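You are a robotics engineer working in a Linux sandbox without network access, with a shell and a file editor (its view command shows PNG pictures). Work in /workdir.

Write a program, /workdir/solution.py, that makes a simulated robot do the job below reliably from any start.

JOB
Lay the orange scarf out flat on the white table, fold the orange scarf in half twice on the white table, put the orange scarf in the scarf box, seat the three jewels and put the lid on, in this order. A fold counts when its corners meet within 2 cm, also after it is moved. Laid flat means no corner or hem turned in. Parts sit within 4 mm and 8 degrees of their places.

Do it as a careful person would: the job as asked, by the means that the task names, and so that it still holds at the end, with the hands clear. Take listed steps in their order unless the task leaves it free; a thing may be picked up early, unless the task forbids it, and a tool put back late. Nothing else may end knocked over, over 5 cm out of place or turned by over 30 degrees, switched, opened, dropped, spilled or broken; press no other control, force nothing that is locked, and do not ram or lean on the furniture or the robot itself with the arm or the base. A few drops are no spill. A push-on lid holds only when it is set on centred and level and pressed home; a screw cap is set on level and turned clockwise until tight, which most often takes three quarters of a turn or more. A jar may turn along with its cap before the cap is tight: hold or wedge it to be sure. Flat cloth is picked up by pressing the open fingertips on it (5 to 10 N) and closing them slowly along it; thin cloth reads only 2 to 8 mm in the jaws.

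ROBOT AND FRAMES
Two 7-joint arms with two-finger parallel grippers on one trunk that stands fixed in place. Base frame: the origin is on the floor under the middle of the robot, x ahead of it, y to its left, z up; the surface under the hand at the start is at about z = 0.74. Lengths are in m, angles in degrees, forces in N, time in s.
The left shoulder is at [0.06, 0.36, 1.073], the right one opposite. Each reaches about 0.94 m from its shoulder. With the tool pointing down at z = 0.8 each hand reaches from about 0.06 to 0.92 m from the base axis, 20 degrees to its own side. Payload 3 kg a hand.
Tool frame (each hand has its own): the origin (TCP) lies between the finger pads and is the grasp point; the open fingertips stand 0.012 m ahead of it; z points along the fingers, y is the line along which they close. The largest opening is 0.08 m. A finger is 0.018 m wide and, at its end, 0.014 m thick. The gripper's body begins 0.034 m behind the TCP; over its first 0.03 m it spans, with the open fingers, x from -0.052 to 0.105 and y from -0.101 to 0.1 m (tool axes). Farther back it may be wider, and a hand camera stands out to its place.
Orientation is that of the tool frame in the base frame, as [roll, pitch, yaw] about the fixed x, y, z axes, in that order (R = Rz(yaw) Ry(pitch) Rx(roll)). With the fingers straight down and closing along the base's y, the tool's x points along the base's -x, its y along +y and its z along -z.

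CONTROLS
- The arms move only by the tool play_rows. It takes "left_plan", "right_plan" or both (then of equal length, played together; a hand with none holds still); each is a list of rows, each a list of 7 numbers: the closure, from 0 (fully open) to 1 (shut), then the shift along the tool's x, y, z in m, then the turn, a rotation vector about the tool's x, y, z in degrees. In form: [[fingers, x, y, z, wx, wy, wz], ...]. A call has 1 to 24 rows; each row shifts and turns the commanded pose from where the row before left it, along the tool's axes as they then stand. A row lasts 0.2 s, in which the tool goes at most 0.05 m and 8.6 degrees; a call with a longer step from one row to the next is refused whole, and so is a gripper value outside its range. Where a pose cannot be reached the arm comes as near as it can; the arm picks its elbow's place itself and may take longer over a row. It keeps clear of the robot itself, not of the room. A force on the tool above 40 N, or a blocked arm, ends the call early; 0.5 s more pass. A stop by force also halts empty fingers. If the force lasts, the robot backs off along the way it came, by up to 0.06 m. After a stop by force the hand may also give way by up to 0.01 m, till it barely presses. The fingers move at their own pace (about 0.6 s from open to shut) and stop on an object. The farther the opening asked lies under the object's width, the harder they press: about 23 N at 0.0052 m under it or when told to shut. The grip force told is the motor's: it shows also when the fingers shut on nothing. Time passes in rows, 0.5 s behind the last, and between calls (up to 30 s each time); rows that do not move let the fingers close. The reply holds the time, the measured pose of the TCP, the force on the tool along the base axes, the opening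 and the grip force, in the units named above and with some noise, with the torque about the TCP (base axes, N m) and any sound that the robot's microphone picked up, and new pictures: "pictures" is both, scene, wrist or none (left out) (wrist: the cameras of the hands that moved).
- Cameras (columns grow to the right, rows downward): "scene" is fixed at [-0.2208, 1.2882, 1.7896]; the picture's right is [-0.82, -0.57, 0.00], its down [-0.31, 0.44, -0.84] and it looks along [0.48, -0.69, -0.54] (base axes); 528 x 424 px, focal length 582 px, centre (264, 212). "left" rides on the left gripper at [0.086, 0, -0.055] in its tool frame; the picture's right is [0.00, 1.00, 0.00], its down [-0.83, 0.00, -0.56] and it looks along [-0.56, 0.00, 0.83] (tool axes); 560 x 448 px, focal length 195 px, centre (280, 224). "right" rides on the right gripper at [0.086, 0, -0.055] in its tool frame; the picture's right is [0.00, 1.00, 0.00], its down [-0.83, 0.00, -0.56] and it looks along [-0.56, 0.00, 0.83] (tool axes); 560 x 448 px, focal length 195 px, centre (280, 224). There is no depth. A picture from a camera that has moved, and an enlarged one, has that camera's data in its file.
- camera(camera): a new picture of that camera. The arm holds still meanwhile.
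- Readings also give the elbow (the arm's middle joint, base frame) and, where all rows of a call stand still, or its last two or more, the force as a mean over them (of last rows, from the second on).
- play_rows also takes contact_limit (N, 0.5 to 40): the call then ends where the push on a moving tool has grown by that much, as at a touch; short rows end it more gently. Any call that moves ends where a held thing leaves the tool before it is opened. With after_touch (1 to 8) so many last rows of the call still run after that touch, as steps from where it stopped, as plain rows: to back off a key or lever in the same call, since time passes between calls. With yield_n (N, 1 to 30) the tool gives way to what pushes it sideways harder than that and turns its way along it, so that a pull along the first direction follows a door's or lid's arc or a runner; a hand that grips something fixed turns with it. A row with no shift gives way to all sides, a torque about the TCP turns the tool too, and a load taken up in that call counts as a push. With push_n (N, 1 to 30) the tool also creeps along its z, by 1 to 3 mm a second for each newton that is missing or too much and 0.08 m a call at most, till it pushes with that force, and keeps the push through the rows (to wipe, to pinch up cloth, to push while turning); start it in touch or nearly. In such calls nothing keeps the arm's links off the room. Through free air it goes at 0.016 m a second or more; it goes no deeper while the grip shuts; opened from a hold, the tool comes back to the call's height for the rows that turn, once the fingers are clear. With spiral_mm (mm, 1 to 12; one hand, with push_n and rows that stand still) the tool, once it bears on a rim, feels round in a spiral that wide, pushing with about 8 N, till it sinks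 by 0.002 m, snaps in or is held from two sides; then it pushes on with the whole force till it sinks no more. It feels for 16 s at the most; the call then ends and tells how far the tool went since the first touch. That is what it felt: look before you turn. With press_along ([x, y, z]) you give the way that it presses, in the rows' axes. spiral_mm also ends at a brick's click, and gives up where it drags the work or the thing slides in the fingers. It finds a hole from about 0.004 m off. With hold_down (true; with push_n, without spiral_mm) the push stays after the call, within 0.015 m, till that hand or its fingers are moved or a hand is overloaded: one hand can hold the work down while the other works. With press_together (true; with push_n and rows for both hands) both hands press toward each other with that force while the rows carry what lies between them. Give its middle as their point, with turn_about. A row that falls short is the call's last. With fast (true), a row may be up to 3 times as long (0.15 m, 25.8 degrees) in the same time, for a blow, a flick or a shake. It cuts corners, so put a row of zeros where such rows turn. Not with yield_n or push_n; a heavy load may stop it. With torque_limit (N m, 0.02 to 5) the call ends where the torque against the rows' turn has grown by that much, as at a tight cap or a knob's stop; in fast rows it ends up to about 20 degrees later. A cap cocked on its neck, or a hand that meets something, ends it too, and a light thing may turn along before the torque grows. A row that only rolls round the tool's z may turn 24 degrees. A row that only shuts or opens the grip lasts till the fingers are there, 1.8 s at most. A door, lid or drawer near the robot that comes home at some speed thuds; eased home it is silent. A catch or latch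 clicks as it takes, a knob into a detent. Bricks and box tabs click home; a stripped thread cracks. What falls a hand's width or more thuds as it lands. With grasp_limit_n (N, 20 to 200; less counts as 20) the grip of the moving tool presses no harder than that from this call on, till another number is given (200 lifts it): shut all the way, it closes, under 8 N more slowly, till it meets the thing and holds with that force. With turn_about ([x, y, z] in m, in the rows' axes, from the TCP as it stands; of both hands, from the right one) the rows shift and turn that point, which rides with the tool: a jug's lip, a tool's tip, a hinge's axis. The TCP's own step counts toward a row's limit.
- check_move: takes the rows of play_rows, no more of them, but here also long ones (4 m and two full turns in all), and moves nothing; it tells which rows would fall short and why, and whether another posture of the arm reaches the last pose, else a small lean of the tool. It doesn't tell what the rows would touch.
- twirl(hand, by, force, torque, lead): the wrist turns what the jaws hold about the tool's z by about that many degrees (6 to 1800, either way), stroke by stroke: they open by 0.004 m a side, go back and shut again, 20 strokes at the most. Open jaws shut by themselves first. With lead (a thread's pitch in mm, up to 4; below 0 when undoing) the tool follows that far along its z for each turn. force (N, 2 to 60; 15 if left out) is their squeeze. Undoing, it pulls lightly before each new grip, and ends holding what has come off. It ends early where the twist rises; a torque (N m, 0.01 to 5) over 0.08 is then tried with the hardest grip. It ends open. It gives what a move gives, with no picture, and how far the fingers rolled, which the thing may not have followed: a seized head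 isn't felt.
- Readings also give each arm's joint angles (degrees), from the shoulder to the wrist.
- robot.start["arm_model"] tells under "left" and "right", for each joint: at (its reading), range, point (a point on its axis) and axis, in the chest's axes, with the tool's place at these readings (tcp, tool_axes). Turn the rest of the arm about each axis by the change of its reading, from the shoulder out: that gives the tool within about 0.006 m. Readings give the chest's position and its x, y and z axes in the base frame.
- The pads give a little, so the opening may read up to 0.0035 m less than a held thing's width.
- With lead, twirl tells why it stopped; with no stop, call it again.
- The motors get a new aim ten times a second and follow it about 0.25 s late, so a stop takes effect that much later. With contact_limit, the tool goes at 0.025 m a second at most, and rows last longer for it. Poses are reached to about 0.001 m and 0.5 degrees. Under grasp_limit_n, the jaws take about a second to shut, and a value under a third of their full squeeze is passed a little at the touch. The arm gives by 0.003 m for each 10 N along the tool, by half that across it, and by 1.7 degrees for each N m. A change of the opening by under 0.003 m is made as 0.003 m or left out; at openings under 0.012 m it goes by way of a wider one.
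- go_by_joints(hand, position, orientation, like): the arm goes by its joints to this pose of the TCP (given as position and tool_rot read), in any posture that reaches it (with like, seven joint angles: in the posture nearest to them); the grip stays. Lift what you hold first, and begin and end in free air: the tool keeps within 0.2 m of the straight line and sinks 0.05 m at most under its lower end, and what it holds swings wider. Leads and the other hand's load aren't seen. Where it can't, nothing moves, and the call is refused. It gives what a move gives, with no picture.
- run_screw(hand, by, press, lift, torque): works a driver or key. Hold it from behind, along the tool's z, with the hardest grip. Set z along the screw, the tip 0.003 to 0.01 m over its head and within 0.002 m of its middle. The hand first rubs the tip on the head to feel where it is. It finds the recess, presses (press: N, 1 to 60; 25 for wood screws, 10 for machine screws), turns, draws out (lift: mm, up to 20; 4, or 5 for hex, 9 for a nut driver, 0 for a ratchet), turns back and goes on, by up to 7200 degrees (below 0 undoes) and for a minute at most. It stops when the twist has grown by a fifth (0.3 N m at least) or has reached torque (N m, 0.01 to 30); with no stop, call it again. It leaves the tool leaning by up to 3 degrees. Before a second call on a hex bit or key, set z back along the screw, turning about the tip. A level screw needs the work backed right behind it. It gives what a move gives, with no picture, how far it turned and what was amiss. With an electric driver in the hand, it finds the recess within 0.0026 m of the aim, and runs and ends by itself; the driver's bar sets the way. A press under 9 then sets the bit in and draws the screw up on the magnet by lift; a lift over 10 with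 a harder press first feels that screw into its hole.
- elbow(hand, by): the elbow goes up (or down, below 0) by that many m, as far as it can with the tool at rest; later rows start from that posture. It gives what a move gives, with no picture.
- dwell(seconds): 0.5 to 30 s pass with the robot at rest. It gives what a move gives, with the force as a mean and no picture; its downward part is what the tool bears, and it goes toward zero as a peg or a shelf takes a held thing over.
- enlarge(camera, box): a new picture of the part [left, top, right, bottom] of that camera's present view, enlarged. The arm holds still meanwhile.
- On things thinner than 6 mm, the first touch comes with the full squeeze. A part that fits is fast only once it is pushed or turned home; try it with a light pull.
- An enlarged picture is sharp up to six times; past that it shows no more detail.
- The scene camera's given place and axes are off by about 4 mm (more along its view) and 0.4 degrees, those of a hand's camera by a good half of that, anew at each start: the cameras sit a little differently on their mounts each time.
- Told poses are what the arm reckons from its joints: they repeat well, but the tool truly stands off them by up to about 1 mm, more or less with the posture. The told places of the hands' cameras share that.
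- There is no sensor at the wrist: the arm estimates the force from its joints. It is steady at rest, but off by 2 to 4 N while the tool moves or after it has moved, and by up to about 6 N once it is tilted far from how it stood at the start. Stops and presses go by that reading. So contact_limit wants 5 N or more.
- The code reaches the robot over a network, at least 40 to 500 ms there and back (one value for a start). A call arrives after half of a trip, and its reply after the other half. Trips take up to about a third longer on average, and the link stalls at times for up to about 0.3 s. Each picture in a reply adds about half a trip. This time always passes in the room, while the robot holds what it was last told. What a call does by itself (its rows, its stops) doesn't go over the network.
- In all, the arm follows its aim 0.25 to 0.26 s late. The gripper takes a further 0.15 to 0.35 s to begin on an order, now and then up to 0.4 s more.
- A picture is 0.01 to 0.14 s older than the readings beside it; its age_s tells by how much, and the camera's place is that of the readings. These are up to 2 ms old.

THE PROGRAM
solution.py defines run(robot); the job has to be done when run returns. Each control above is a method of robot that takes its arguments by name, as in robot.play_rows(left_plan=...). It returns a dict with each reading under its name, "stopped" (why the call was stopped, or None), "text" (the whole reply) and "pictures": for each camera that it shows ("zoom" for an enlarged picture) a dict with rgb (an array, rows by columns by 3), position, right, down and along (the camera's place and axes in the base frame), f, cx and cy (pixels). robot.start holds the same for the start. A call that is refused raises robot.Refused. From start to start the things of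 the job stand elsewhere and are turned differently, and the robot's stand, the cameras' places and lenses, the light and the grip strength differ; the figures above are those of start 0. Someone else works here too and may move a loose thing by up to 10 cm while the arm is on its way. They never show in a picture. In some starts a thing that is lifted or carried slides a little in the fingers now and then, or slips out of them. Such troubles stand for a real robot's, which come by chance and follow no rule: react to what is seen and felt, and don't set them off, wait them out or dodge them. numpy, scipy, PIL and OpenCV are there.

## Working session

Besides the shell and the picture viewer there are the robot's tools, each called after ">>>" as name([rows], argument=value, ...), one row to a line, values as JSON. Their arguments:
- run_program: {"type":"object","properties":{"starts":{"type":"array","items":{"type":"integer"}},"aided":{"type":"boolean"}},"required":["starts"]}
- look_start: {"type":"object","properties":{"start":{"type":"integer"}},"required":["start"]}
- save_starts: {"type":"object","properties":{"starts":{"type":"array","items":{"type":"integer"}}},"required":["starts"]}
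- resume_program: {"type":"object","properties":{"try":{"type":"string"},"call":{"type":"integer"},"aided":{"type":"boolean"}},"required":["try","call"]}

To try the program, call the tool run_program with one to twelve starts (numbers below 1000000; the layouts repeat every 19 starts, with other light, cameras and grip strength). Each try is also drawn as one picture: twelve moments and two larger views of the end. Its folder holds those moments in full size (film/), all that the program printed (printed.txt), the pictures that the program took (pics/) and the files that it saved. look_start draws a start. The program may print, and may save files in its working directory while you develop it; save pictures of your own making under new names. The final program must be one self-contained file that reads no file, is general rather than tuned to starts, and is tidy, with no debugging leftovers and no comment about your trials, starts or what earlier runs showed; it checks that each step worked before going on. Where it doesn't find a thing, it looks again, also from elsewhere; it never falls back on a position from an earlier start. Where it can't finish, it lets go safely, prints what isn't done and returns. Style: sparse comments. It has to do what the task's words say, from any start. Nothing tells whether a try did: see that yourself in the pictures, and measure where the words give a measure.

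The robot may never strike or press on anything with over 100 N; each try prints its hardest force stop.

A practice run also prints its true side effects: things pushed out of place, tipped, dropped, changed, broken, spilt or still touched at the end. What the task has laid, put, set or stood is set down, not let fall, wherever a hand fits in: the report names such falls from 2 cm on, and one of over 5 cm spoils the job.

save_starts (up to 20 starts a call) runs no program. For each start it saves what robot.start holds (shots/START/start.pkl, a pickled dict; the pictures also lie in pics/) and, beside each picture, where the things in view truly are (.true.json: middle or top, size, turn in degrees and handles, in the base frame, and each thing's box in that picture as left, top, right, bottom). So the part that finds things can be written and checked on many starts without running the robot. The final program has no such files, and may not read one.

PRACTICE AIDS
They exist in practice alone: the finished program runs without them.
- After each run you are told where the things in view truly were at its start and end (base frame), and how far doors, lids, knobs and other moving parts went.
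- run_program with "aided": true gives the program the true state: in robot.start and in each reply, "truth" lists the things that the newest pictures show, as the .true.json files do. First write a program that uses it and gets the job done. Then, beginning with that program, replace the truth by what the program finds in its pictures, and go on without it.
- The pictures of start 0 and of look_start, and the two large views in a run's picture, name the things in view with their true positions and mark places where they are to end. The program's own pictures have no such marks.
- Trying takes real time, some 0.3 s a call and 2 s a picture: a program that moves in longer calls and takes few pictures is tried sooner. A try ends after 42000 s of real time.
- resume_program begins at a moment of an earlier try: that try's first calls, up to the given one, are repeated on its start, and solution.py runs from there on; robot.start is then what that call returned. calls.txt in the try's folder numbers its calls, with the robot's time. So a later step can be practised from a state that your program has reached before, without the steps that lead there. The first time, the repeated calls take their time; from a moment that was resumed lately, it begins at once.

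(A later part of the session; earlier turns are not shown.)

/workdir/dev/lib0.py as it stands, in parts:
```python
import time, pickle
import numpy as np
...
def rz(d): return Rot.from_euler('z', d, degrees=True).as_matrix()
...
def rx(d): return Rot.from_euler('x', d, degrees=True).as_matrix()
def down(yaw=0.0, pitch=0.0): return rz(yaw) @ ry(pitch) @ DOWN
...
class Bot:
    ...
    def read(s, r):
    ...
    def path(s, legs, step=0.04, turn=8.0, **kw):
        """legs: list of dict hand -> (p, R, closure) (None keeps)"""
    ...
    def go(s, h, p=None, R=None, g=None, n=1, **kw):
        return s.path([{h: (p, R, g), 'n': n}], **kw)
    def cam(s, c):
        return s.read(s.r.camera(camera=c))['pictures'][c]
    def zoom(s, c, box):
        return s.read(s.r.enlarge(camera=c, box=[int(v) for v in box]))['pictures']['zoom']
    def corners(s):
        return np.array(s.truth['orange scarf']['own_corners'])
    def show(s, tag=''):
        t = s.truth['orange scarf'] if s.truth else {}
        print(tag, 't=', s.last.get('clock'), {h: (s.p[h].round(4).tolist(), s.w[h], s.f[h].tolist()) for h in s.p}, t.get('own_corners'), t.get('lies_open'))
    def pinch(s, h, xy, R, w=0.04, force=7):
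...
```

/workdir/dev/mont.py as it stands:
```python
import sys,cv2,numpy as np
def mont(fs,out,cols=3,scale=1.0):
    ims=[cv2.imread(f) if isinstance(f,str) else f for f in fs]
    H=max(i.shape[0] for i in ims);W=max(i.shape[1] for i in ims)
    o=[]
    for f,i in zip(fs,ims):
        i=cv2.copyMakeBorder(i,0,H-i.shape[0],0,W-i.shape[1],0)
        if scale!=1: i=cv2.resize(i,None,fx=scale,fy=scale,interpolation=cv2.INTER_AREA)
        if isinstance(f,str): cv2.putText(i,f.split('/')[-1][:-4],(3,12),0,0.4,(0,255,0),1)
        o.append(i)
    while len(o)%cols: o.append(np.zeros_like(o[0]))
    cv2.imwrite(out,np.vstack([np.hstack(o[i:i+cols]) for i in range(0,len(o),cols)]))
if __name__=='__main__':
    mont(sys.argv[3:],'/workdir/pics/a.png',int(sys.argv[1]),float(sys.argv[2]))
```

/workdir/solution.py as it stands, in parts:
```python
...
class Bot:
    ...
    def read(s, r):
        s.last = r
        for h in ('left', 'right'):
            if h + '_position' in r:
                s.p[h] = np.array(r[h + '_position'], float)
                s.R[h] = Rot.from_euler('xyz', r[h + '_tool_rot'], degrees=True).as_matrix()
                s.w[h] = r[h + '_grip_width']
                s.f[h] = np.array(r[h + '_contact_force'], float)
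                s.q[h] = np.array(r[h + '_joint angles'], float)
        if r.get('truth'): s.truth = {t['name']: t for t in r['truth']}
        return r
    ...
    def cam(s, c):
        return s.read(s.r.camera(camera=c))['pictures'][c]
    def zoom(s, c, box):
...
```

View /workdir/pics/a.png

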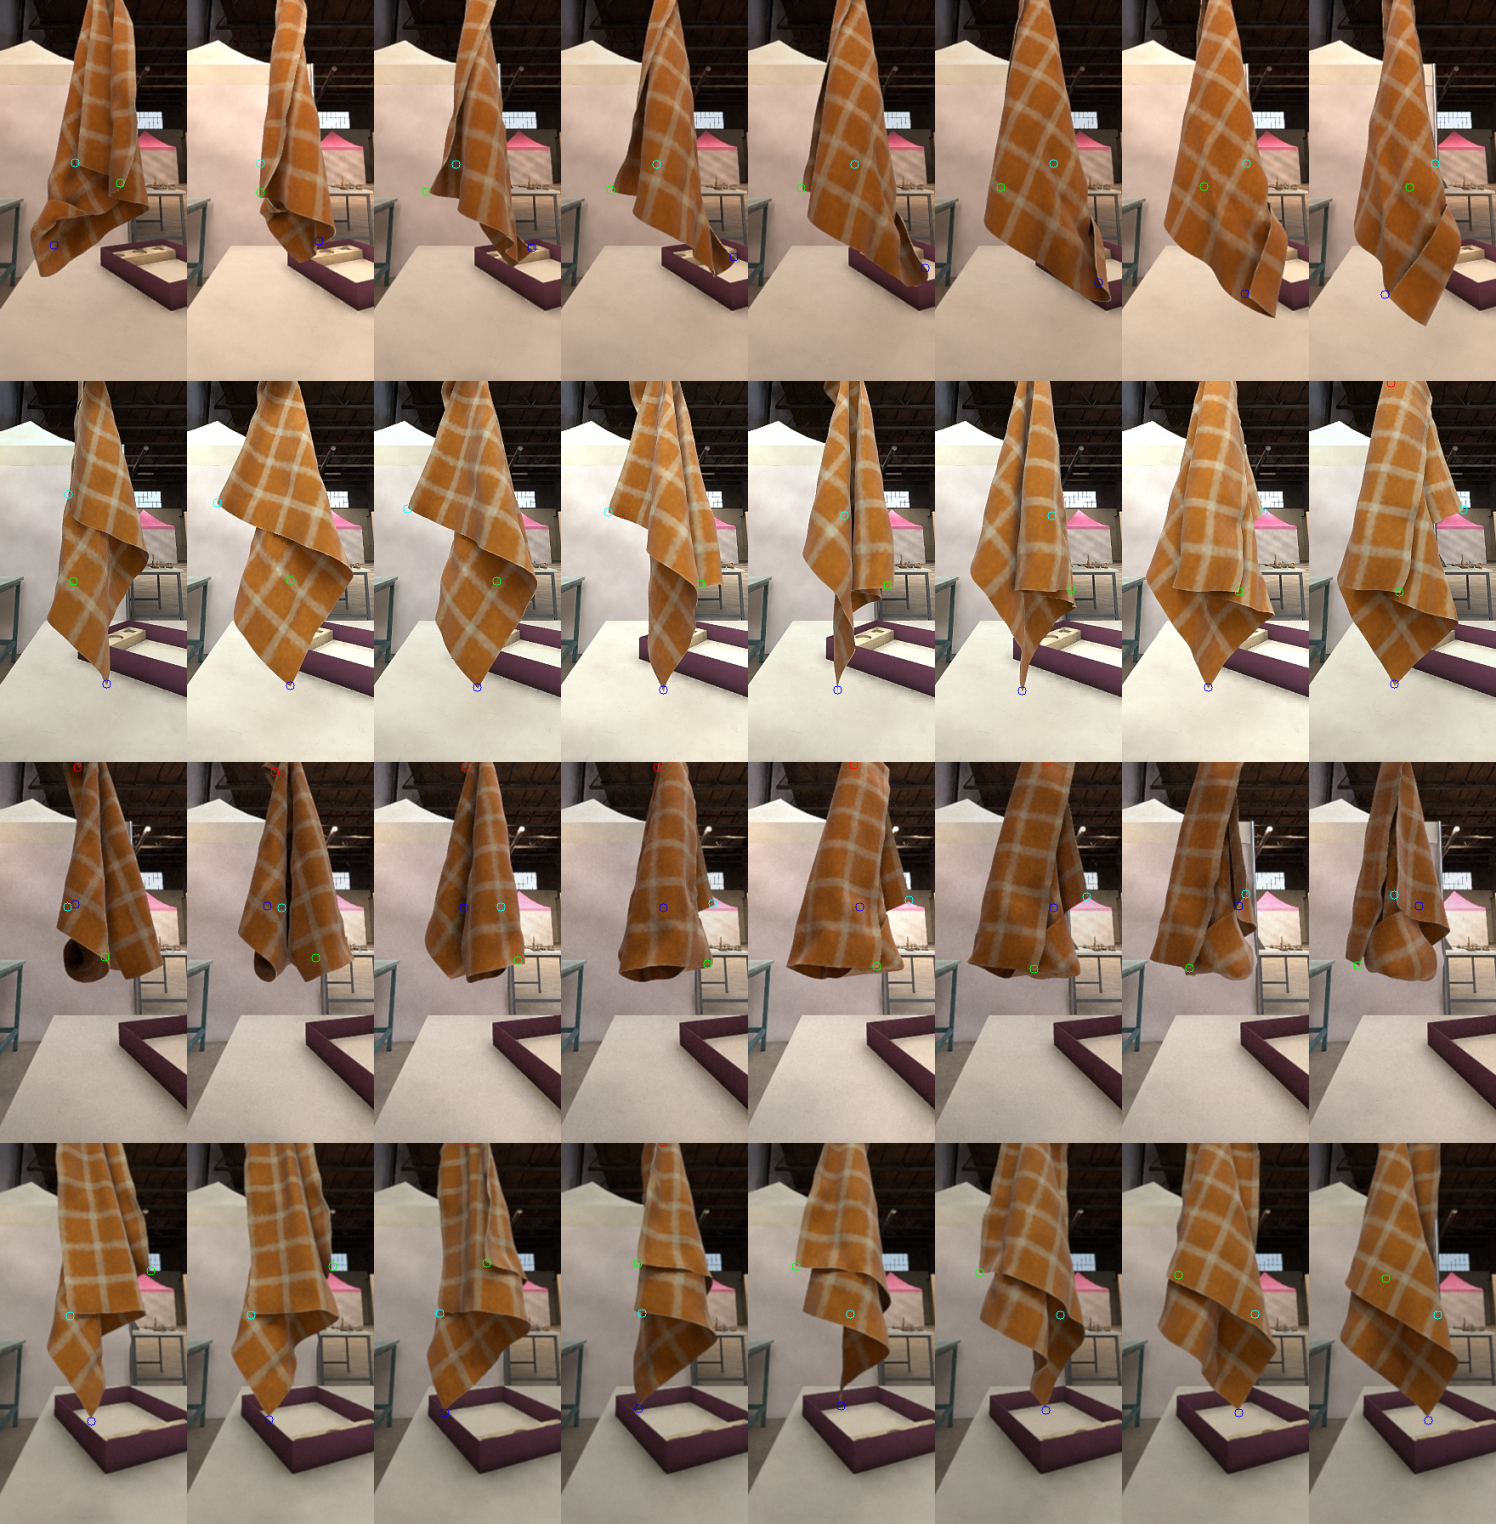

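View /workdir/pics/b.png

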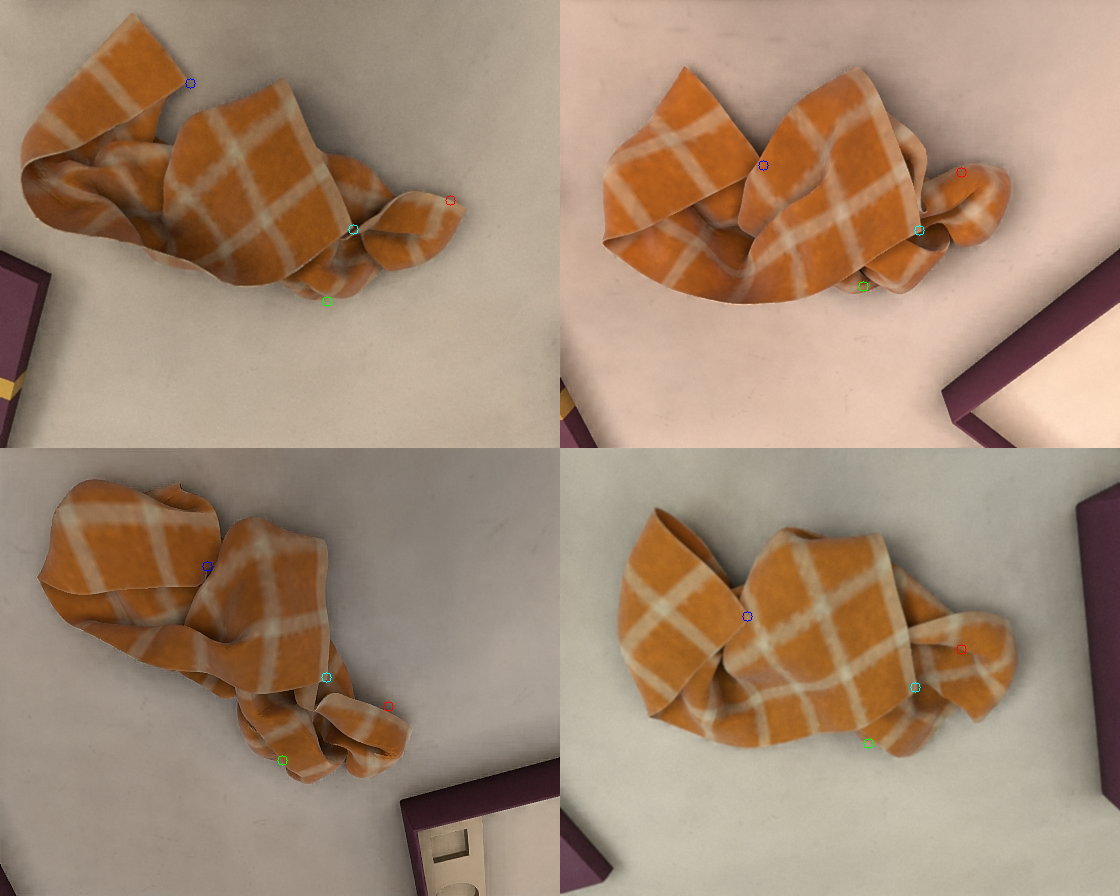

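```bash
cd /workdir/dev; head -9 ../runs/004_start10/calls.txt; python3 - <<'EOF'
s=open('lib0.py').read()
s=s.replace("print(tag, 't=', s.last.get('clock'), {h: (s.p[h].round(4).tolist(), s.w[h], s.f[h].tolist()) for h in s.p}, t.get('own_corners'), t.get('lies_open'))",
"print(tag, s.last.get('clock'), *[(s.p[h].round(3).tolist(), s.w[h], s.f[h].tolist()) for h in s.p], t.get('own_corners'), t.get('lies_open'), file=open('log.txt', 'a'))")
s=s.replace("import time, pickle","import time, pickle, sys")
s+='''
LOG = []
def snap(b, p, tag):
    LOG.append(dict(pic=p, tag=tag, truth=b.truth, p=dict(b.p), R=dict(b.R)))
    pickle.dump(LOG, open('log.pkl', 'wb'))
    b.show(tag)
'''
open('lib0.py','w').write(s)
EOF
cat > e3.py <<'EOF'

def run(robot):
    b = Bot(robot)
    side = lambda t: snap(b, b.zoom('right', [105, 20, 455, 300]), t)
    b.go('left', n=1)
    side('before')
    rows = [[1, 0, 0, 0.1, 0, 0, 0], [1, 0, 0, -0.1, 0, 0, 0]] * 3 + [[1, 0, 0, 0, 0, 0, 0]] * 4
    b.read(robot.play_rows(left_plan=rows, fast=True))
    side('vshake')
    rows = [[1, 0.06, 0, 0, 0, 0, 0], [1, -0.06, 0, 0, 0, 0, 0]] * 3 + [[1, 0, 0, 0, 0, 0, 0]] * 6
    b.read(robot.play_rows(left_plan=rows, fast=True))
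    side('hshake')
    b.read(robot.dwell(seconds=1))
    side('wait')
    c = b.corners()
    a = b.p['left']
    k = max((1, 3), key=lambda i: np.linalg.norm((c[i] - a)[:2]))
    d = c[k] - a
    az = np.degrees(np.arctan2(d[0], -d[1]))
    print(k, az)
    if az > 20: 
        b.go('left', None, rz(-az) @ b.R['left'], n=6); side('turned')
        c = b.corners(); d = c[k] - a
        az = np.degrees(np.arctan2(d[0], -d[1]))
    az = np.clip(az, -90, 20)
    R = rz(az) @ rx(80) @ down(90)
    t = c[k] + [0, 0, 0.012] + R[:, 2] * 0.008
    b.path([{'right': (t - R[:, 2] * 0.08, R, 0)}, {'right': (t,), 'step': 0.02}])
    snap(b, b.cam('right'), 'at')
    b.go('right', g=1.0, n=4)
    snap(b, b.cam('right'), 'shut')
    y = 0.05
    b.path([{'left': ([0.5, y + 0.12, 1.15], down(-90)), 'right': ([0.5, y - 0.12, 1.15], down(90))}])
    snap(b, b.cam('scene'), 'both')
    b.path([{'left': ([0.5, y + 0.19, 1.15],), 'right': ([0.5, y - 0.19, 1.15],), 'step': 0.005}], contact_limit=6)
    snap(b, b.cam('scene'), 'taut')
    w = (b.p['left'][1] - b.p['right'][1]) / 2 - 0.006
    def both(x, z, **k): return {'left': ([x, y + w, z],), 'right': ([x, y - w, z],), **k}
    b.path([both(0.5, 1.15), both(0.35, 1.12), both(0.35, 0.9)])
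    snap(b, b.cam('scene'), 'edge')
    b.path([both(0.55, 0.79, step=0.025), both(0.78, 0.775, step=0.025), both(0.80, 0.757, step=0.01)])
    snap(b, b.cam('scene'), 'laid')
    b.path([{'left': (None, None, 0.6), 'right': (None, None, 0.6), 'n': 4}, both(0.81, 0.80, step=0.015), {'left': ([0.64, y + 0.05, 1.05], down(0)), 'right': ([0.55, -0.35, 1.05], down(0))}])
    snap(b, b.cam('left'), 'top')
    snap(b, b.zoom('left', [130, 40, 430, 280]), 'top')
EOF
cat lib0.py e3.py > ../solution.py
```

```text
1 3.6 s play_rows
2 3.8 s enlarge
3 6.3 s play_rows
4 7.9 s play_rows
5 12.2 s play_rows
6 16.4 s play_rows
7 16.6 s enlarge
8 18.2 s play_rows
9 18.4 s enlarge
```

>>> resume_program(try="004_start10", call=7, aided=true)

```text
start 10: the program ran to its end; ended at 58 s after 24 calls; force stops 2, the hardest at 40 N; side effects: none; picture: runs/005_start10/film.png
truly, at the start (base frame, m): orange scarf middle [0.601, -0.034, 0.759], its own corners [[0.602, 0.106, 0.741], [0.679, 0.024, 0.741], [0.535, -0.069, 0.743], [0.608, 0.03, 0.794]], 21% lying open; white table top [0.635, 0.04, 0.74], turned 0.0 degrees; scarf box inside top [0.737, 0.391, 0.744], turned 117.0 degrees; scarf box middle [0.725, 0.416, 0.763], turned 27.0 degrees; scarf box lid middle [0.684, -0.374, 0.761], turned -30.0 degrees; scarf ring middle [0.432, -0.225, 0.752], turned 99.0 degrees; round brooch middle [0.475, -0.143, 0.749], turned 83.0 degrees; square brooch middle [0.445, -0.373, 0.749], turned -102.0 degrees
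truly, at the end (base frame, m): orange scarf middle [0.394, 0.053, 0.67], its own corners [[0.462, 0.216, 0.741], [0.493, -0.117, 0.747], [0.372, -0.124, 0.518], [0.371, 0.21, 0.523]], 37% lying open; white table top [0.635, 0.04, 0.74], turned 0.0 degrees; scarf box inside top [0.737, 0.391, 0.744], turned 117.0 degrees; scarf box middle [0.725, 0.416, 0.763], turned 27.0 degrees; scarf box lid middle [0.714, -0.398, 0.761], turned -41.0 degrees; round brooch middle [0.475, -0.143, 0.749], turned 83.0 degrees; leaflet middle [1.007, 0.04, 0.923], turned -90.0 degrees
1 9.285593035275603
stopped: stopped in row 17 (right hand): the force on the tool changed by as much as was asked; the commanded pose now lies on the row's line, as far along as the tool got
stopped: stopped in row 10 (right hand): the force on the tool passed its limit at 40 N (the readings are from after the stop); the commanded pose is now the measured one
stopped: stopped in row 22 (right hand): the force on the tool passed its limit at 40 N (the readings are from after the stop); the commanded pose is now the measured one
```

```bash
cd /workdir; cat runs/005_start10/log.txt; cat > dev/v2.py <<'EOF'
import pickle,cv2,numpy as np,sys
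sys.path.insert(0,'/workdir/dev')
from mont import mont
def proj(p,X):
    d=np.asarray(X,float)-p['position']; z=d@p['along']
    return np.stack([p['cx']+p['f']*(d@p['right'])/z,p['cy']+p['f']*(d@p['down'])/z],-1)
ims=[]
L=pickle.load(open(f'/workdir/runs/{sys.argv[1]}/log.pkl','rb'))
if len(sys.argv)>4: L=eval('[L[i] for i in %s]'%sys.argv[4])
for l in L:
    im=l['pic']['rgb'][:,:,::-1].copy()
    if l.get('truth') and 'orange scarf' in l['truth']:
      for i,u in enumerate(proj(l['pic'],l['truth']['orange scarf']['own_corners'])):
        if abs(u).max()<2000: cv2.circle(im,tuple(int(v) for v in u),5,[(0,0,255),(0,255,0),(255,0,0),(255,255,0)][i],1)
    cv2.putText(im,l['tag'],(3,20),0,0.7,(0,255,0),2)
    ims.append(im)
mont(ims,'/workdir/pics/a.png',int(sys.argv[2]),float(sys.argv[3]))
EOF
python3 dev/v2.py 005_start10 4 0.7
```

```text
before None ([0.552, 0.001, 1.296], 0.0016, [0.0, 0.4, -2.8]) ([0.55, -0.249, 1.05], 0.08, [-0.2, -1.3, -1.9]) [[0.536, 0.008, 1.26], [0.57, -0.051, 0.967], [0.544, 0.084, 0.892], [0.511, -0.003, 0.998]] 0.08
vshake None ([0.552, 0.0, 1.297], 0.0016, [-2.2, -0.7, -0.5]) ([0.55, -0.249, 1.05], 0.08, [-0.4, -2.1, -2.0]) [[0.537, 0.008, 1.26], [0.56, -0.05, 0.966], [0.528, 0.086, 0.889], [0.515, -0.002, 0.997]] 0.08
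hshake None ([0.551, 0.001, 1.297], 0.0016, [0.5, -0.8, 0.1]) ([0.55, -0.249, 1.05], 0.08, [-1.9, 0.7, -1.0]) [[0.539, 0.008, 1.259], [0.559, -0.038, 0.963], [0.525, 0.093, 0.887], [0.513, 0.002, 0.997]] 0.08
wait None ([0.551, 0.001, 1.297], 0.0016, [0.6, -0.8, 0.0]) ([0.55, -0.249, 1.05], 0.08, [-1.9, 0.7, -1.0]) [[0.539, 0.008, 1.259], [0.56, -0.052, 0.966], [0.536, 0.087, 0.885], [0.517, -0.004, 0.997]] 0.08
at None ([0.552, 0.001, 1.297], 0.0016, [-0.3, 0.6, 0.7]) ([0.558, -0.045, 0.976], 0.08, [-0.9, -0.1, -1.7]) [[0.539, 0.008, 1.259], [0.561, -0.049, 0.966], [0.533, 0.087, 0.885], [0.517, -0.003, 0.997]] 0.08
shut None ([0.552, 0.001, 1.297], 0.0016, [-0.4, 0.6, 0.7]) ([0.559, -0.044, 0.976], 0.0016, [-0.2, -0.6, -1.2]) [[0.539, 0.008, 1.259], [0.558, -0.042, 0.963], [0.536, 0.088, 0.885], [0.521, 0.01, 0.996]] 0.07
both None ([0.543, 0.031, 1.27], 0.0016, [-0.4, 0.0, 1.0]) ([0.546, -0.05, 1.014], 0.0016, [0.8, -0.7, -1.4]) [[0.524, 0.03, 1.232], [0.546, -0.052, 1.001], [0.525, 0.113, 0.857], [0.501, 0.027, 0.971]] 0.09
taut None ([0.508, 0.195, 1.172], 0.0016, [-1.9, -3.8, -2.9]) ([0.509, -0.119, 1.124], 0.0016, [-0.8, 5.7, -1.5]) [[0.478, 0.193, 1.151], [0.509, -0.121, 1.111], [0.504, -0.057, 0.798], [0.516, 0.233, 0.893]] 0.09
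edge None ([0.35, 0.203, 0.9], 0.0016, [-1.3, -2.8, -1.5]) ([0.351, -0.102, 0.899], 0.0016, [0.2, 0.5, 0.2]) [[0.32, 0.201, 0.879], [0.351, -0.103, 0.886], [0.345, -0.093, 0.564], [0.349, 0.229, 0.619]] 0.1
laid None ([0.523, 0.2, 0.804], 0.0016, [0.8, -1.2, -0.1]) ([0.523, -0.103, 0.804], 0.0016, [-0.3, -2.7, -3.9]) [[0.492, 0.2, 0.788], [0.52, -0.102, 0.793], [0.378, -0.082, 0.567], [0.37, 0.25, 0.625]] 0.42
top None ([0.755, 0.202, 0.801], 0.0323, [-0.2, 0.1, -0.5]) ([0.756, -0.098, 0.802], 0.0323, [2.1, -1.0, -1.0]) [[0.462, 0.216, 0.741], [0.493, -0.117, 0.747], [0.372, -0.124, 0.518], [0.371, 0.21, 0.523]] 0.37
top None ([0.755, 0.202, 0.801], 0.0323, [-0.2, 0.1, -0.5]) ([0.756, -0.098, 0.802], 0.0323, [2.1, -1.0, -1.0]) [[0.462, 0.216, 0.741], [0.493, -0.117, 0.747], [0.372, -0.124, 0.518], [0.371, 0.21, 0.523]] 0.37
```

View /workdir/pics/a.png

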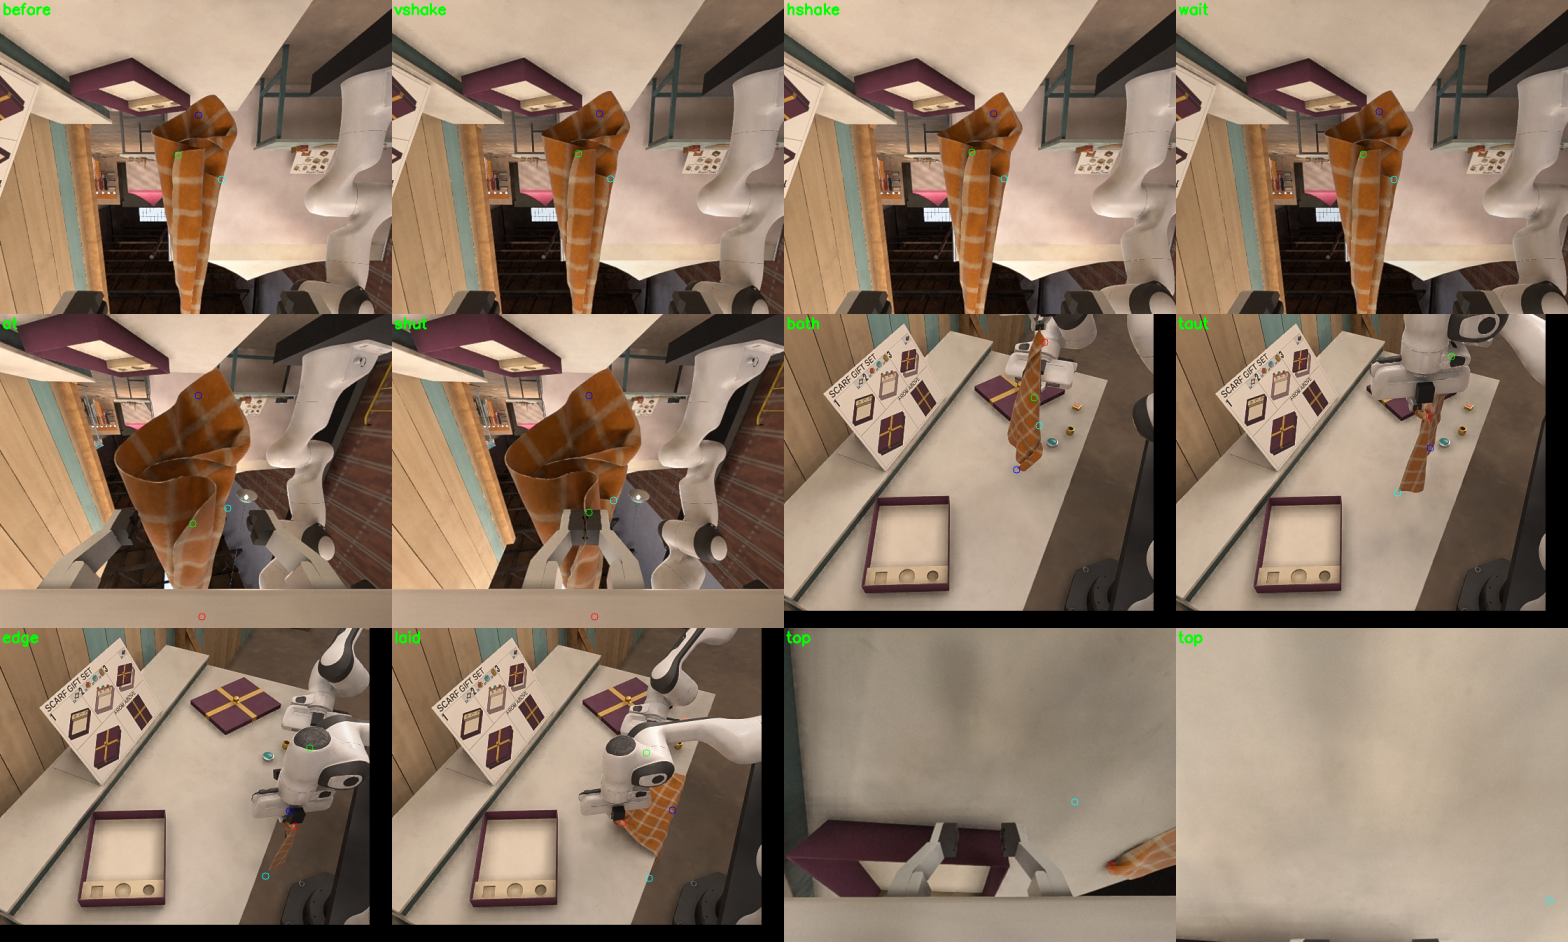

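```bash
cd /workdir; cat runs/005_start10/calls.txt | tr '\n' ';'; ls runs/005_start10 runs/005_start10/film; python3 -c "
import pickle,numpy as np
from scipy.spatial.transform import Rotation as Rot
L=pickle.load(open('runs/005_start10/log.pkl','rb'))
for l in L: print(l['tag'],[Rot.from_matrix(l['R'][h]).as_euler('xyz',degrees=True).round(0) for h in ('left','right')])
"
```

```text
1 3.6 s play_rows;2 3.8 s enlarge;3 6.3 s play_rows;4 7.9 s play_rows;5 12.2 s play_rows;6 16.4 s play_rows;7 16.6 s enlarge;8 17.6 s play_rows;9 17.7 s enlarge;10 21.1 s play_rows;11 21.2 s enlarge;12 24.6 s play_rows;13 24.8 s enlarge;14 26.5 s dwell;15 26.7 s enlarge;16 29.0 s play_rows;17 29.2 s camera;18 31.6 s play_rows;19 31.8 s camera;20 36.0 s play_rows;21 36.1 s camera;22 41.7 s play_rows;23 45.8 s play_rows;24 45.9 s camera;25 48.9 s play_rows;26 49.0 s camera;27 51.8 s play_rows;28 51.9 s camera;29 57.6 s play_rows;30 57.7 s camera;31 58.0 s enlarge;runs/005_start10:
calls.txt
film
film.png
log.pkl
log.txt
pics
printed.txt
solution.py

runs/005_start10/film:
00_0s.png
01_6s.png
02_12s.png
03_18s.png
04_25s.png
05_32s.png
06_42s.png
07_46s.png
08_49s.png
09_52s.png
10_58s.png
11_58s.png
before [array([180.,  -0., -90.]), array([-180.,   70.,  -90.])]
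vshake [array([180.,   0., -90.]), array([-180.,   70.,  -90.])]
hshake [array([180.,   0., -90.]), array([-180.,   70.,  -90.])]
wait [array([180.,   0., -90.]), array([-180.,   70.,  -90.])]
at [array([180.,   0., -90.]), array([180.,  80., -81.])]
shut [array([180.,   0., -90.]), array([180.,  80., -81.])]
both [array([-180.,    0.,  -57.]), array([178.,  62., -84.])]
taut [array([180.,   0., -57.]), array([178.,  62., -84.])]
edge [array([-180.,    0.,  -57.]), array([178.,  62., -84.])]
laid [array([180.,   1., -57.]), array([177.,  62., -86.])]
top [array([180.,   1., -57.]), array([177.,  61., -86.])]
top [array([180.,   1., -57.]), array([177.,  61., -86.])]
```

View /workdir/runs/005_start10/film.png

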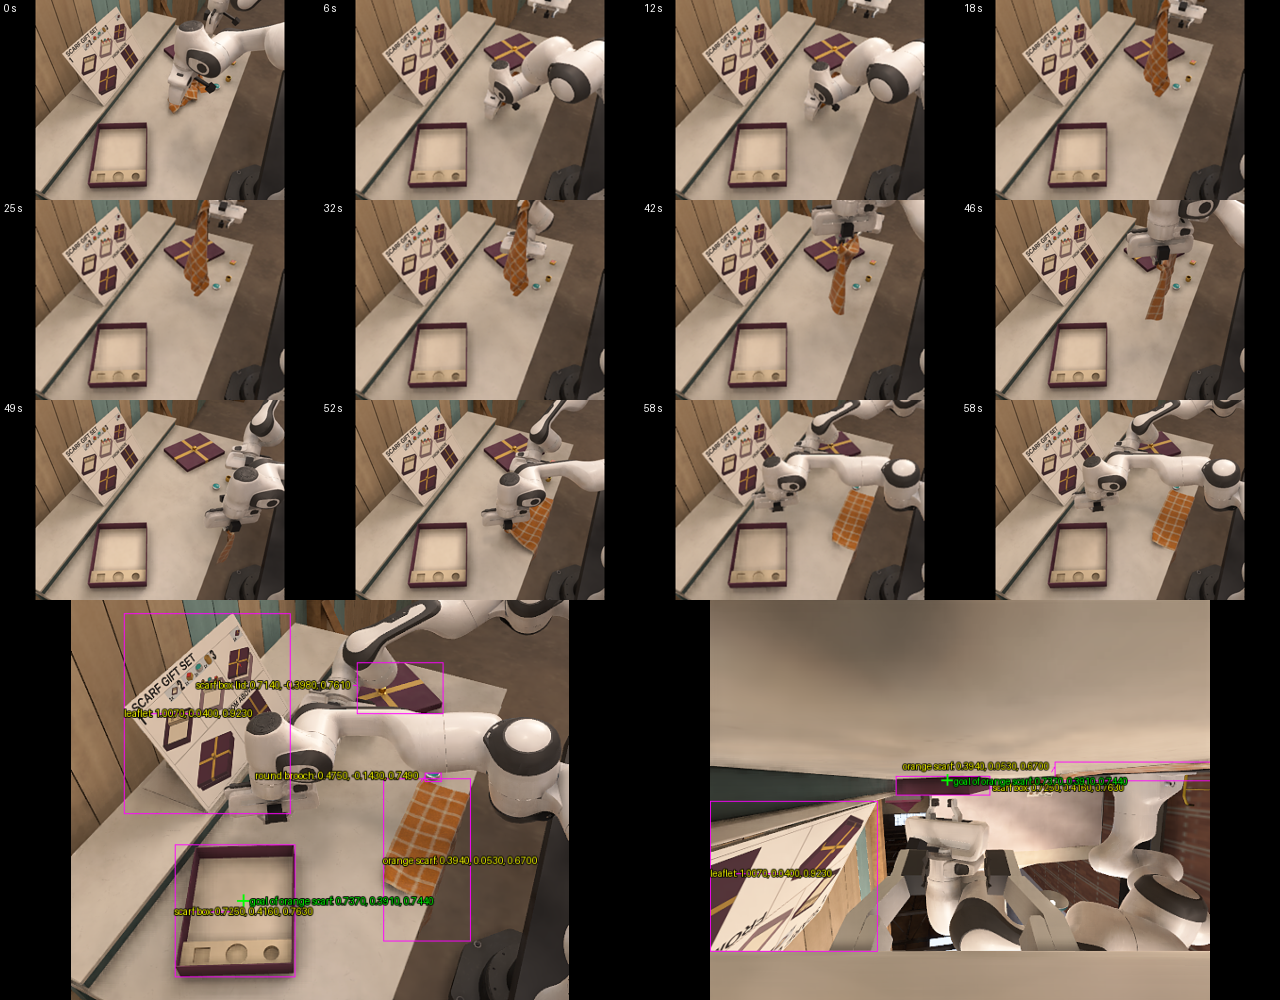

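```bash
cd /workdir/dev; cat > lib1.py <<'EOF'
import time, pickle, sys
import numpy as np
import cv2
from scipy.spatial.transform import Rotation as Rot

TABLE = 0.74
TIP = 0.012
HANDS = ('left', 'right')
SIDE = {'left': 1, 'right': -1}
def clo(w): return float(np.clip(1 - w / 0.08, 0, 1))
def rot(q): return Rot.from_euler('ZYX', [q[3], 180 - q[4], q[5]], degrees=True).as_matrix()
def L(*a): print(*a, file=open('log.txt', 'a'))

class Bot:
    def __init__(s, robot):
        s.r = robot
        s.q, s.R, s.g, s.w, s.f, s.j = {}, {}, {}, {}, {}, {}
        s.truth = None
        s.t = 0
        s.read(robot.start)
        if len(s.q) < 2: s.read(robot.dwell(seconds=0.5))
        for h in HANDS: s.g[h] = clo(s.w[h]) if s.w[h] > 0.01 else 1.0
    def read(s, r):
        s.last = r
        s.t = r.get('clock', s.t)
        for h in HANDS:
            if h + '_position' in r:
                p = np.array(r[h + '_position'], float)
                R = s.R[h] = Rot.from_euler('xyz', r[h + '_tool_rot'], degrees=True).as_matrix()
                j = s.j[h] = np.array(r[h + '_joint angles'], float)
                near = s.q[h][3] if h in s.q else np.degrees(np.arctan2(p[1] - 0.36 * SIDE[h], p[0] - 0.06)) + SIDE[h] * j[6]
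                yaw = np.degrees(np.arctan2(-R[0, 1], R[1, 1]))
                yaw = near + (yaw - near + 180) % 360 - 180
                c, n = np.cos(np.radians(yaw)), np.sin(np.radians(yaw))
                lean = np.degrees(np.arctan2(R[2, 0] * -1, -(R[0, 0] * c + R[1, 0] * n)))
                s.q[h] = np.array([*p, yaw, lean, 0.0])
                s.q[h][5] = np.degrees(Rot.from_matrix(rot(s.q[h]).T @ R).as_rotvec()[0])
                s.w[h] = r[h + '_grip_width']
                s.f[h] = np.array(r[h + '_contact_force'], float)
        if r.get('truth'): s.truth = {**(s.truth or {}), **{t['name']: t for t in r['truth']}}
        return r
    def rows(s, legs):
        hands = [h for h in HANDS if any(h in l for l in legs)]
        cur = {h: np.array([*s.q[h], s.g[h]]) for h in hands}
        Rc = {h: s.R[h] for h in hands}
        rows = {h: [] for h in hands}
        for l in legs:
            tg, n = {}, l.get('n', 1)
            for h in hands:
                t = tg[h] = cur[h].copy()
                for k, v in l.get(h, {}).items():
                    if k == 'p': t[:len(v)] = v
                    else: t[['x', 'y', 'z', 'yaw', 'lean', 'roll', 'g'].index(k)] = v
                d = t - cur[h]
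                n = max(n, np.ceil(np.linalg.norm(d[:3]) / l.get('step', 0.045) - 1e-6), np.ceil(np.hypot(abs(d[3]) + abs(d[5]), d[4]) / 8.2))
            for h in hands:
                for i in range(int(n)):
                    q = cur[h] + (tg[h] - cur[h]) * (i + 1) / n
                    R = rot(q)
                    rows[h].append([float(v) for v in (np.clip(q[6], 0, 1), *(Rc[h].T @ (tg[h] - cur[h])[:3] / n), *Rot.from_matrix(Rc[h].T @ R).as_rotvec(degrees=True))])
                    Rc[h] = R
                cur[h] = tg[h]
        return rows, cur
    def path(s, legs, **kw):
        rows, end = s.rows(legs)
        for i in range(0, len(next(iter(rows.values()))), 24):
            a = {h + '_plan': rows[h][i:i + 24] for h in rows}
            r = s.read(s.r.play_rows(**a, **kw))
            for h in rows: s.g[h] = a[h + '_plan'][-1][0]
            ex = [x for x in r['text'].split('\n') if not x.startswith(('left_', 'right_', 'chest', 'clock', 'left joints', 'right joints'))]
            if ex: L('   TEXT', s.t, ex)
            if r['stopped']: break
        for h in rows:
            e = s.q[h] - end[h][:6]
            if abs(e[:3]).max() > 0.006 or abs(e[3:]).max() > 3: L('   SHORT', h, e.round(3))
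        return r
    def go(s, h, n=1, step=0.045, opt={}, **k):
        return s.path([{h: k, 'n': n, 'step': step}], **opt)
    def cam(s, c):
        return s.read(s.r.camera(camera=c))['pictures'][c]
    def zoom(s, c, box):
        return s.read(s.r.enlarge(camera=c, box=[int(v) for v in box]))['pictures']['zoom']
    def corners(s):
        return np.array(s.truth['orange scarf']['own_corners'])
    def show(s, tag=''):
        t = s.truth['orange scarf'] if s.truth else {}
        L(tag, s.t, *[(s.q[h][:3].round(3).tolist(), s.w[h], s.f[h].round().astype(int).tolist()) for h in HANDS], t.get('own_corners'), t.get('lies_open'))
    def pinch(s, at, w=0.03, force=7):
        s.path([{h: dict(a, z=0.83, g=clo(w)) for h, a in at.items()}, {**{h: dict(z=TABLE + TIP + 0.008) for h in at}, 'step': 0.03}])
        s.path([{**{h: {} for h in at}, 'n': 4}], push_n=force)
        s.show('pressed')
        s.path([{**{h: dict(g=1) for h in at}, 'n': 5}], push_n=force)
        s.show('closed')

LOG = []
def snap(b, p, tag):
    LOG.append(dict(pic=p, tag=tag, truth=b.truth, q=dict(b.q)))
    pickle.dump(LOG, open('log.pkl', 'wb'))
    b.show(tag)
def top(b, x, y, tag):
    b.path([{'left': dict(z=0.9), 'right': dict(z=0.9)}, {'left': dict(p=[x - 0.04, y, 1.08], yaw=0, lean=0, roll=0, g=0), 'right': dict(p=[0.5, -0.35, 1.0], yaw=45, lean=0, roll=0)}])
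    snap(b, b.zoom('left', [130, 40, 430, 280]), tag)
EOF
cat > e4.py <<'EOF'

def run(robot):
    b = Bot(robot)
    y = 0.05
    def both(x, z, **k):
        e = {a: k.pop(a) for a in ('step', 'n') if a in k}
        return {'left': dict(p=[x, y + w, z], **k), 'right': dict(p=[x, y - w, z], **k), **e}
    b.path([{'left': dict(p=[0.5, y + 0.14, 1.15], yaw=-90), 'right': dict(p=[0.5, y - 0.14, 1.15], yaw=90, lean=0)}])
    snap(b, b.cam('left'), 'both')
    w = 0.19
    b.path([both(0.5, 1.15, step=0.005)], contact_limit=6)
    snap(b, b.cam('right'), 'taut')
    w = (b.q['left'][1] - b.q['right'][1]) / 2 - 0.004
    def lay():
        b.path([both(0.35, 1.12), both(0.35, 0.95), both(0.55, 0.79, step=0.03), both(0.73, 0.775, step=0.03), both(0.75, 0.757, step=0.01)])
        snap(b, b.cam('left'), 'laid')
        b.path([both(0.755, 0.76, g=0.6, n=3), both(0.775, 0.78, step=0.015)])
        snap(b, b.cam('left'), 'open')
        top(b, 0.58, y, 'top')
    lay()
    c = b.corners()
    near = sorted(sorted(c.tolist())[:2], key=lambda p: -p[1])
    b.pinch({'left': dict(p=[near[0][0] + 0.012, near[0][1] - 0.015], yaw=-90), 'right': dict(p=[near[1][0] + 0.004, near[1][1] + 0.015], yaw=90)})
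    snap(b, b.cam('left'), 'pinched'); snap(b, b.cam('right'), 'pinched')
    w = (b.q['left'][1] - b.q['right'][1]) / 2
    b.path([both(0.47, 0.85), both(0.55, 1.12)])
    snap(b, b.cam('left'), 'up'); snap(b, b.cam('right'), 'up')
    lay()
EOF
cat lib1.py e4.py > ../solution.py; python3 -c "
exec(open('lib1.py').read())
for q in ([0,0,0,90,70,0],[0,0,0,30,-20,5]):
    class R: start={h+k:v for h in HANDS for k,v in (('_position',[.5,0,1]),('_tool_rot',Rot.from_matrix(rot(q)).as_euler('xyz',degrees=True)),('_joint angles',[0]*7),('_grip_width',.08),('_contact_force',[0,0,0]))}
    print(Bot(R).q, rot(q).round(2))
"
```

```text
{'left': array([ 5.00000000e-01,  0.00000000e+00,  1.00000000e+00,  9.00000000e+01,
        7.00000000e+01, -1.01629694e-14]), 'right': array([ 5.00000000e-01,  0.00000000e+00,  1.00000000e+00,  9.00000000e+01,
        7.00000000e+01, -1.01629694e-14])} [[-0.   -1.    0.  ]
 [-0.34  0.    0.94]
 [-0.94  0.   -0.34]]
{'left': array([  0.5       ,   0.        ,   1.        ,  31.71394361,
       -20.00824171,   4.41335164]), 'right': array([  0.5       ,   0.        ,   1.        ,  31.71394361,
       -20.00824171,   4.41335164])} [[-0.81 -0.52 -0.25]
 [-0.47  0.85 -0.25]
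 [ 0.34 -0.08 -0.94]]
```

```bash
cd /workdir/dev; python3 - <<'EOF'
s=open('lib1.py').read()
s=s.replace("Rot.from_euler('ZYX', [q[3], 180 - q[4], q[5]], degrees=True)","Rot.from_euler('ZXY', [q[3], q[5], 180 - q[4]], degrees=True)")
a=s.index("                yaw = np.degrees(np.arctan2(-R[0, 1]"); b=s.index("                s.w[h] = r[h + '_grip_width']")
s=s[:a]+"""                yaw, roll, pitch = Rot.from_matrix(R).as_euler('ZXY', degrees=True)
                s.q[h] = np.array([*p, near + (yaw - near + 180) % 360 - 180, 180 - pitch % 360, roll])
"""+s[b:]
open('lib1.py','w').write(s)
exec(s)
for q in ([0,0,0,90,90,0],[0,0,0,30,-20,5]):
    class R: start={h+k:v for h in HANDS for k,v in (('_position',[.5,0,1]),('_tool_rot',Rot.from_matrix(rot(q)).as_euler('xyz',degrees=True)),('_joint angles',[0]*7),('_grip_width',.08),('_contact_force',[0,0,0]))}
    print(Bot(R).q['left'].round(2))
EOF
cat lib1.py e4.py > ../solution.py
```

```text
[ 0.5  0.   1.  90.  90.   0. ]
[  0.5   0.    1.   30.  -20.    5. ]
<sys>:0: UserWarning: Gimbal lock detected. Setting third angle to zero since it is not possible to uniquely determine all angles.
```

>>> resume_program(try="005_start10", call=18, aided=true)

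```text
start 10: the program ran to its end; ended at 79 s after 26 calls; force stops 0; side effects: none; picture: runs/006_start10/film.png
truly, at the start (base frame, m): orange scarf middle [0.601, -0.034, 0.759], its own corners [[0.602, 0.106, 0.741], [0.679, 0.024, 0.741], [0.535, -0.069, 0.743], [0.608, 0.03, 0.794]], 21% lying open; white table top [0.635, 0.04, 0.74], turned 0.0 degrees; scarf box inside top [0.737, 0.391, 0.744], turned 117.0 degrees; scarf box middle [0.725, 0.416, 0.763], turned 27.0 degrees; scarf box lid middle [0.684, -0.374, 0.761], turned -30.0 degrees; scarf ring middle [0.432, -0.225, 0.752], turned 99.0 degrees; round brooch middle [0.475, -0.143, 0.749], turned 83.0 degrees; square brooch middle [0.445, -0.373, 0.749], turned -102.0 degrees
truly, at the end (base frame, m): orange scarf middle [0.571, 0.184, 0.751], its own corners [[0.443, 0.259, 0.763], [0.617, 0.087, 0.745], [0.454, 0.217, 0.741], [0.737, 0.222, 0.751]], 34% lying open; white table top [0.635, 0.04, 0.74], turned 0.0 degrees; scarf box inside top [0.737, 0.391, 0.744], turned 117.0 degrees; scarf box middle [0.725, 0.416, 0.763], turned 27.0 degrees; scarf box lid middle [0.684, -0.374, 0.761], turned -30.0 degrees; scarf ring middle [0.432, -0.225, 0.752], turned 99.0 degrees; round brooch middle [0.475, -0.143, 0.749], turned 83.0 degrees; square brooch middle [0.445, -0.373, 0.749], turned -102.0 degrees
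```

```bash
cd /workdir; cat runs/006_start10/log.txt;  python3 dev/v2.py 006_start10 4 0.7
```

```text
both 36.7 ([0.5, 0.19, 1.15], 0.0016, [-2, -1, -1]) ([0.5, -0.09, 1.151], 0.0016, [1, -2, 0]) [[0.511, 0.176, 1.112], [0.5, -0.102, 1.145], [0.493, -0.102, 0.794], [0.51, 0.227, 0.849]] 0.13
   TEXT 39.7 ["stopped in row 10 (left hand): the force on the tool changed by as much as was asked; the commanded pose now lies on the row's line, as far along as the tool got"]
   SHORT left [-0.    -0.012  0.001 -0.5    0.     0.   ]
   SHORT right [-0.     0.011 -0.     0.1    0.1   -0.   ]
taut 39.7 ([0.5, 0.228, 1.151], 0.0016, [0, -4, 0]) ([0.5, -0.129, 1.15], 0.0016, [0, 0, 0]) [[0.516, 0.21, 1.136], [0.5, -0.142, 1.145], [0.502, -0.093, 0.807], [0.508, 0.224, 0.847]] 0.07
laid 46.7 ([0.751, 0.227, 0.757], 0.0016, [-1, -1, 0]) ([0.749, -0.125, 0.758], 0.0016, [-1, 0, 4]) [[0.776, 0.214, 0.741], [0.75, -0.138, 0.753], [0.417, -0.097, 0.741], [0.46, 0.244, 0.741]] 0.92
open 48.6 ([0.775, 0.225, 0.78], 0.0316, [-1, 0, 1]) ([0.775, -0.126, 0.778], 0.0315, [-1, -1, 0]) [[0.799, 0.2, 0.741], [0.761, -0.137, 0.746], [0.415, -0.098, 0.741], [0.463, 0.243, 0.741]] 0.96
top 53.1 ([0.541, 0.05, 1.079], 0.0796, [0, 0, 1]) ([0.5, -0.35, 1.0], 0.0315, [1, -2, 0]) [[0.799, 0.2, 0.741], [0.761, -0.137, 0.746], [0.415, -0.098, 0.741], [0.463, 0.243, 0.741]] 0.96
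   SHORT left [ 0.    -0.001 -0.008  0.     0.     0.2  ]
   SHORT right [ 0.001  0.    -0.007  0.001  0.    -0.2  ]
pressed 58.9 ([0.474, 0.227, 0.753], 0.0304, [-3, -1, 6]) ([0.42, -0.083, 0.753], 0.0313, [0, -3, 5]) [[0.799, 0.2, 0.741], [0.761, -0.137, 0.746], [0.415, -0.098, 0.741], [0.463, 0.244, 0.741]] 0.95
closed 61.6 ([0.475, 0.227, 0.753], 0.0015, [0, -3, 7]) ([0.421, -0.082, 0.753], 0.0, [1, -2, 8]) [[0.792, 0.204, 0.741], [0.755, -0.135, 0.746], [0.412, -0.098, 0.74], [0.475, 0.243, 0.74]] 0.94
pinched 61.6 ([0.475, 0.227, 0.753], 0.0015, [0, -3, 7]) ([0.421, -0.082, 0.753], 0.0, [1, -2, 8]) [[0.792, 0.204, 0.741], [0.755, -0.135, 0.746], [0.412, -0.098, 0.74], [0.475, 0.243, 0.74]] 0.94
pinched 61.6 ([0.475, 0.227, 0.753], 0.0015, [0, -3, 7]) ([0.421, -0.082, 0.753], 0.0, [1, -2, 8]) [[0.792, 0.204, 0.741], [0.755, -0.135, 0.746], [0.412, -0.098, 0.74], [0.475, 0.243, 0.74]] 0.94
up 65.5 ([0.551, 0.205, 1.116], 0.0015, [-1, -2, 0]) ([0.55, -0.104, 1.116], 0.0, [0, -2, -1]) [[0.491, 0.224, 0.795], [0.584, 0.055, 0.745], [0.562, 0.192, 0.811], [0.55, 0.221, 1.103]] 0.2
up 65.5 ([0.551, 0.205, 1.116], 0.0015, [-1, -2, 0]) ([0.55, -0.104, 1.116], 0.0, [0, -2, -1]) [[0.5, 0.214, 0.792], [0.584, 0.055, 0.745], [0.575, 0.183, 0.812], [0.55, 0.221, 1.103]] 0.19
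laid 73.0 ([0.749, 0.205, 0.757], 0.0015, [0, 0, 1]) ([0.749, -0.107, 0.757], 0.0, [1, -2, 1]) [[0.444, 0.259, 0.763], [0.615, 0.087, 0.745], [0.454, 0.216, 0.741], [0.749, 0.22, 0.743]] 0.33
open 75.0 ([0.775, 0.205, 0.779], 0.0315, [-1, 0, 1]) ([0.774, -0.105, 0.78], 0.0321, [2, -1, -1]) [[0.443, 0.259, 0.763], [0.617, 0.087, 0.745], [0.454, 0.217, 0.741], [0.737, 0.222, 0.751]] 0.34
top 79.1 ([0.541, 0.05, 1.081], 0.0795, [1, 0, 0]) ([0.5, -0.35, 0.998], 0.0321, [0, -2, -1]) [[0.443, 0.259, 0.763], [0.617, 0.087, 0.745], [0.454, 0.217, 0.741], [0.737, 0.222, 0.751]] 0.34
```

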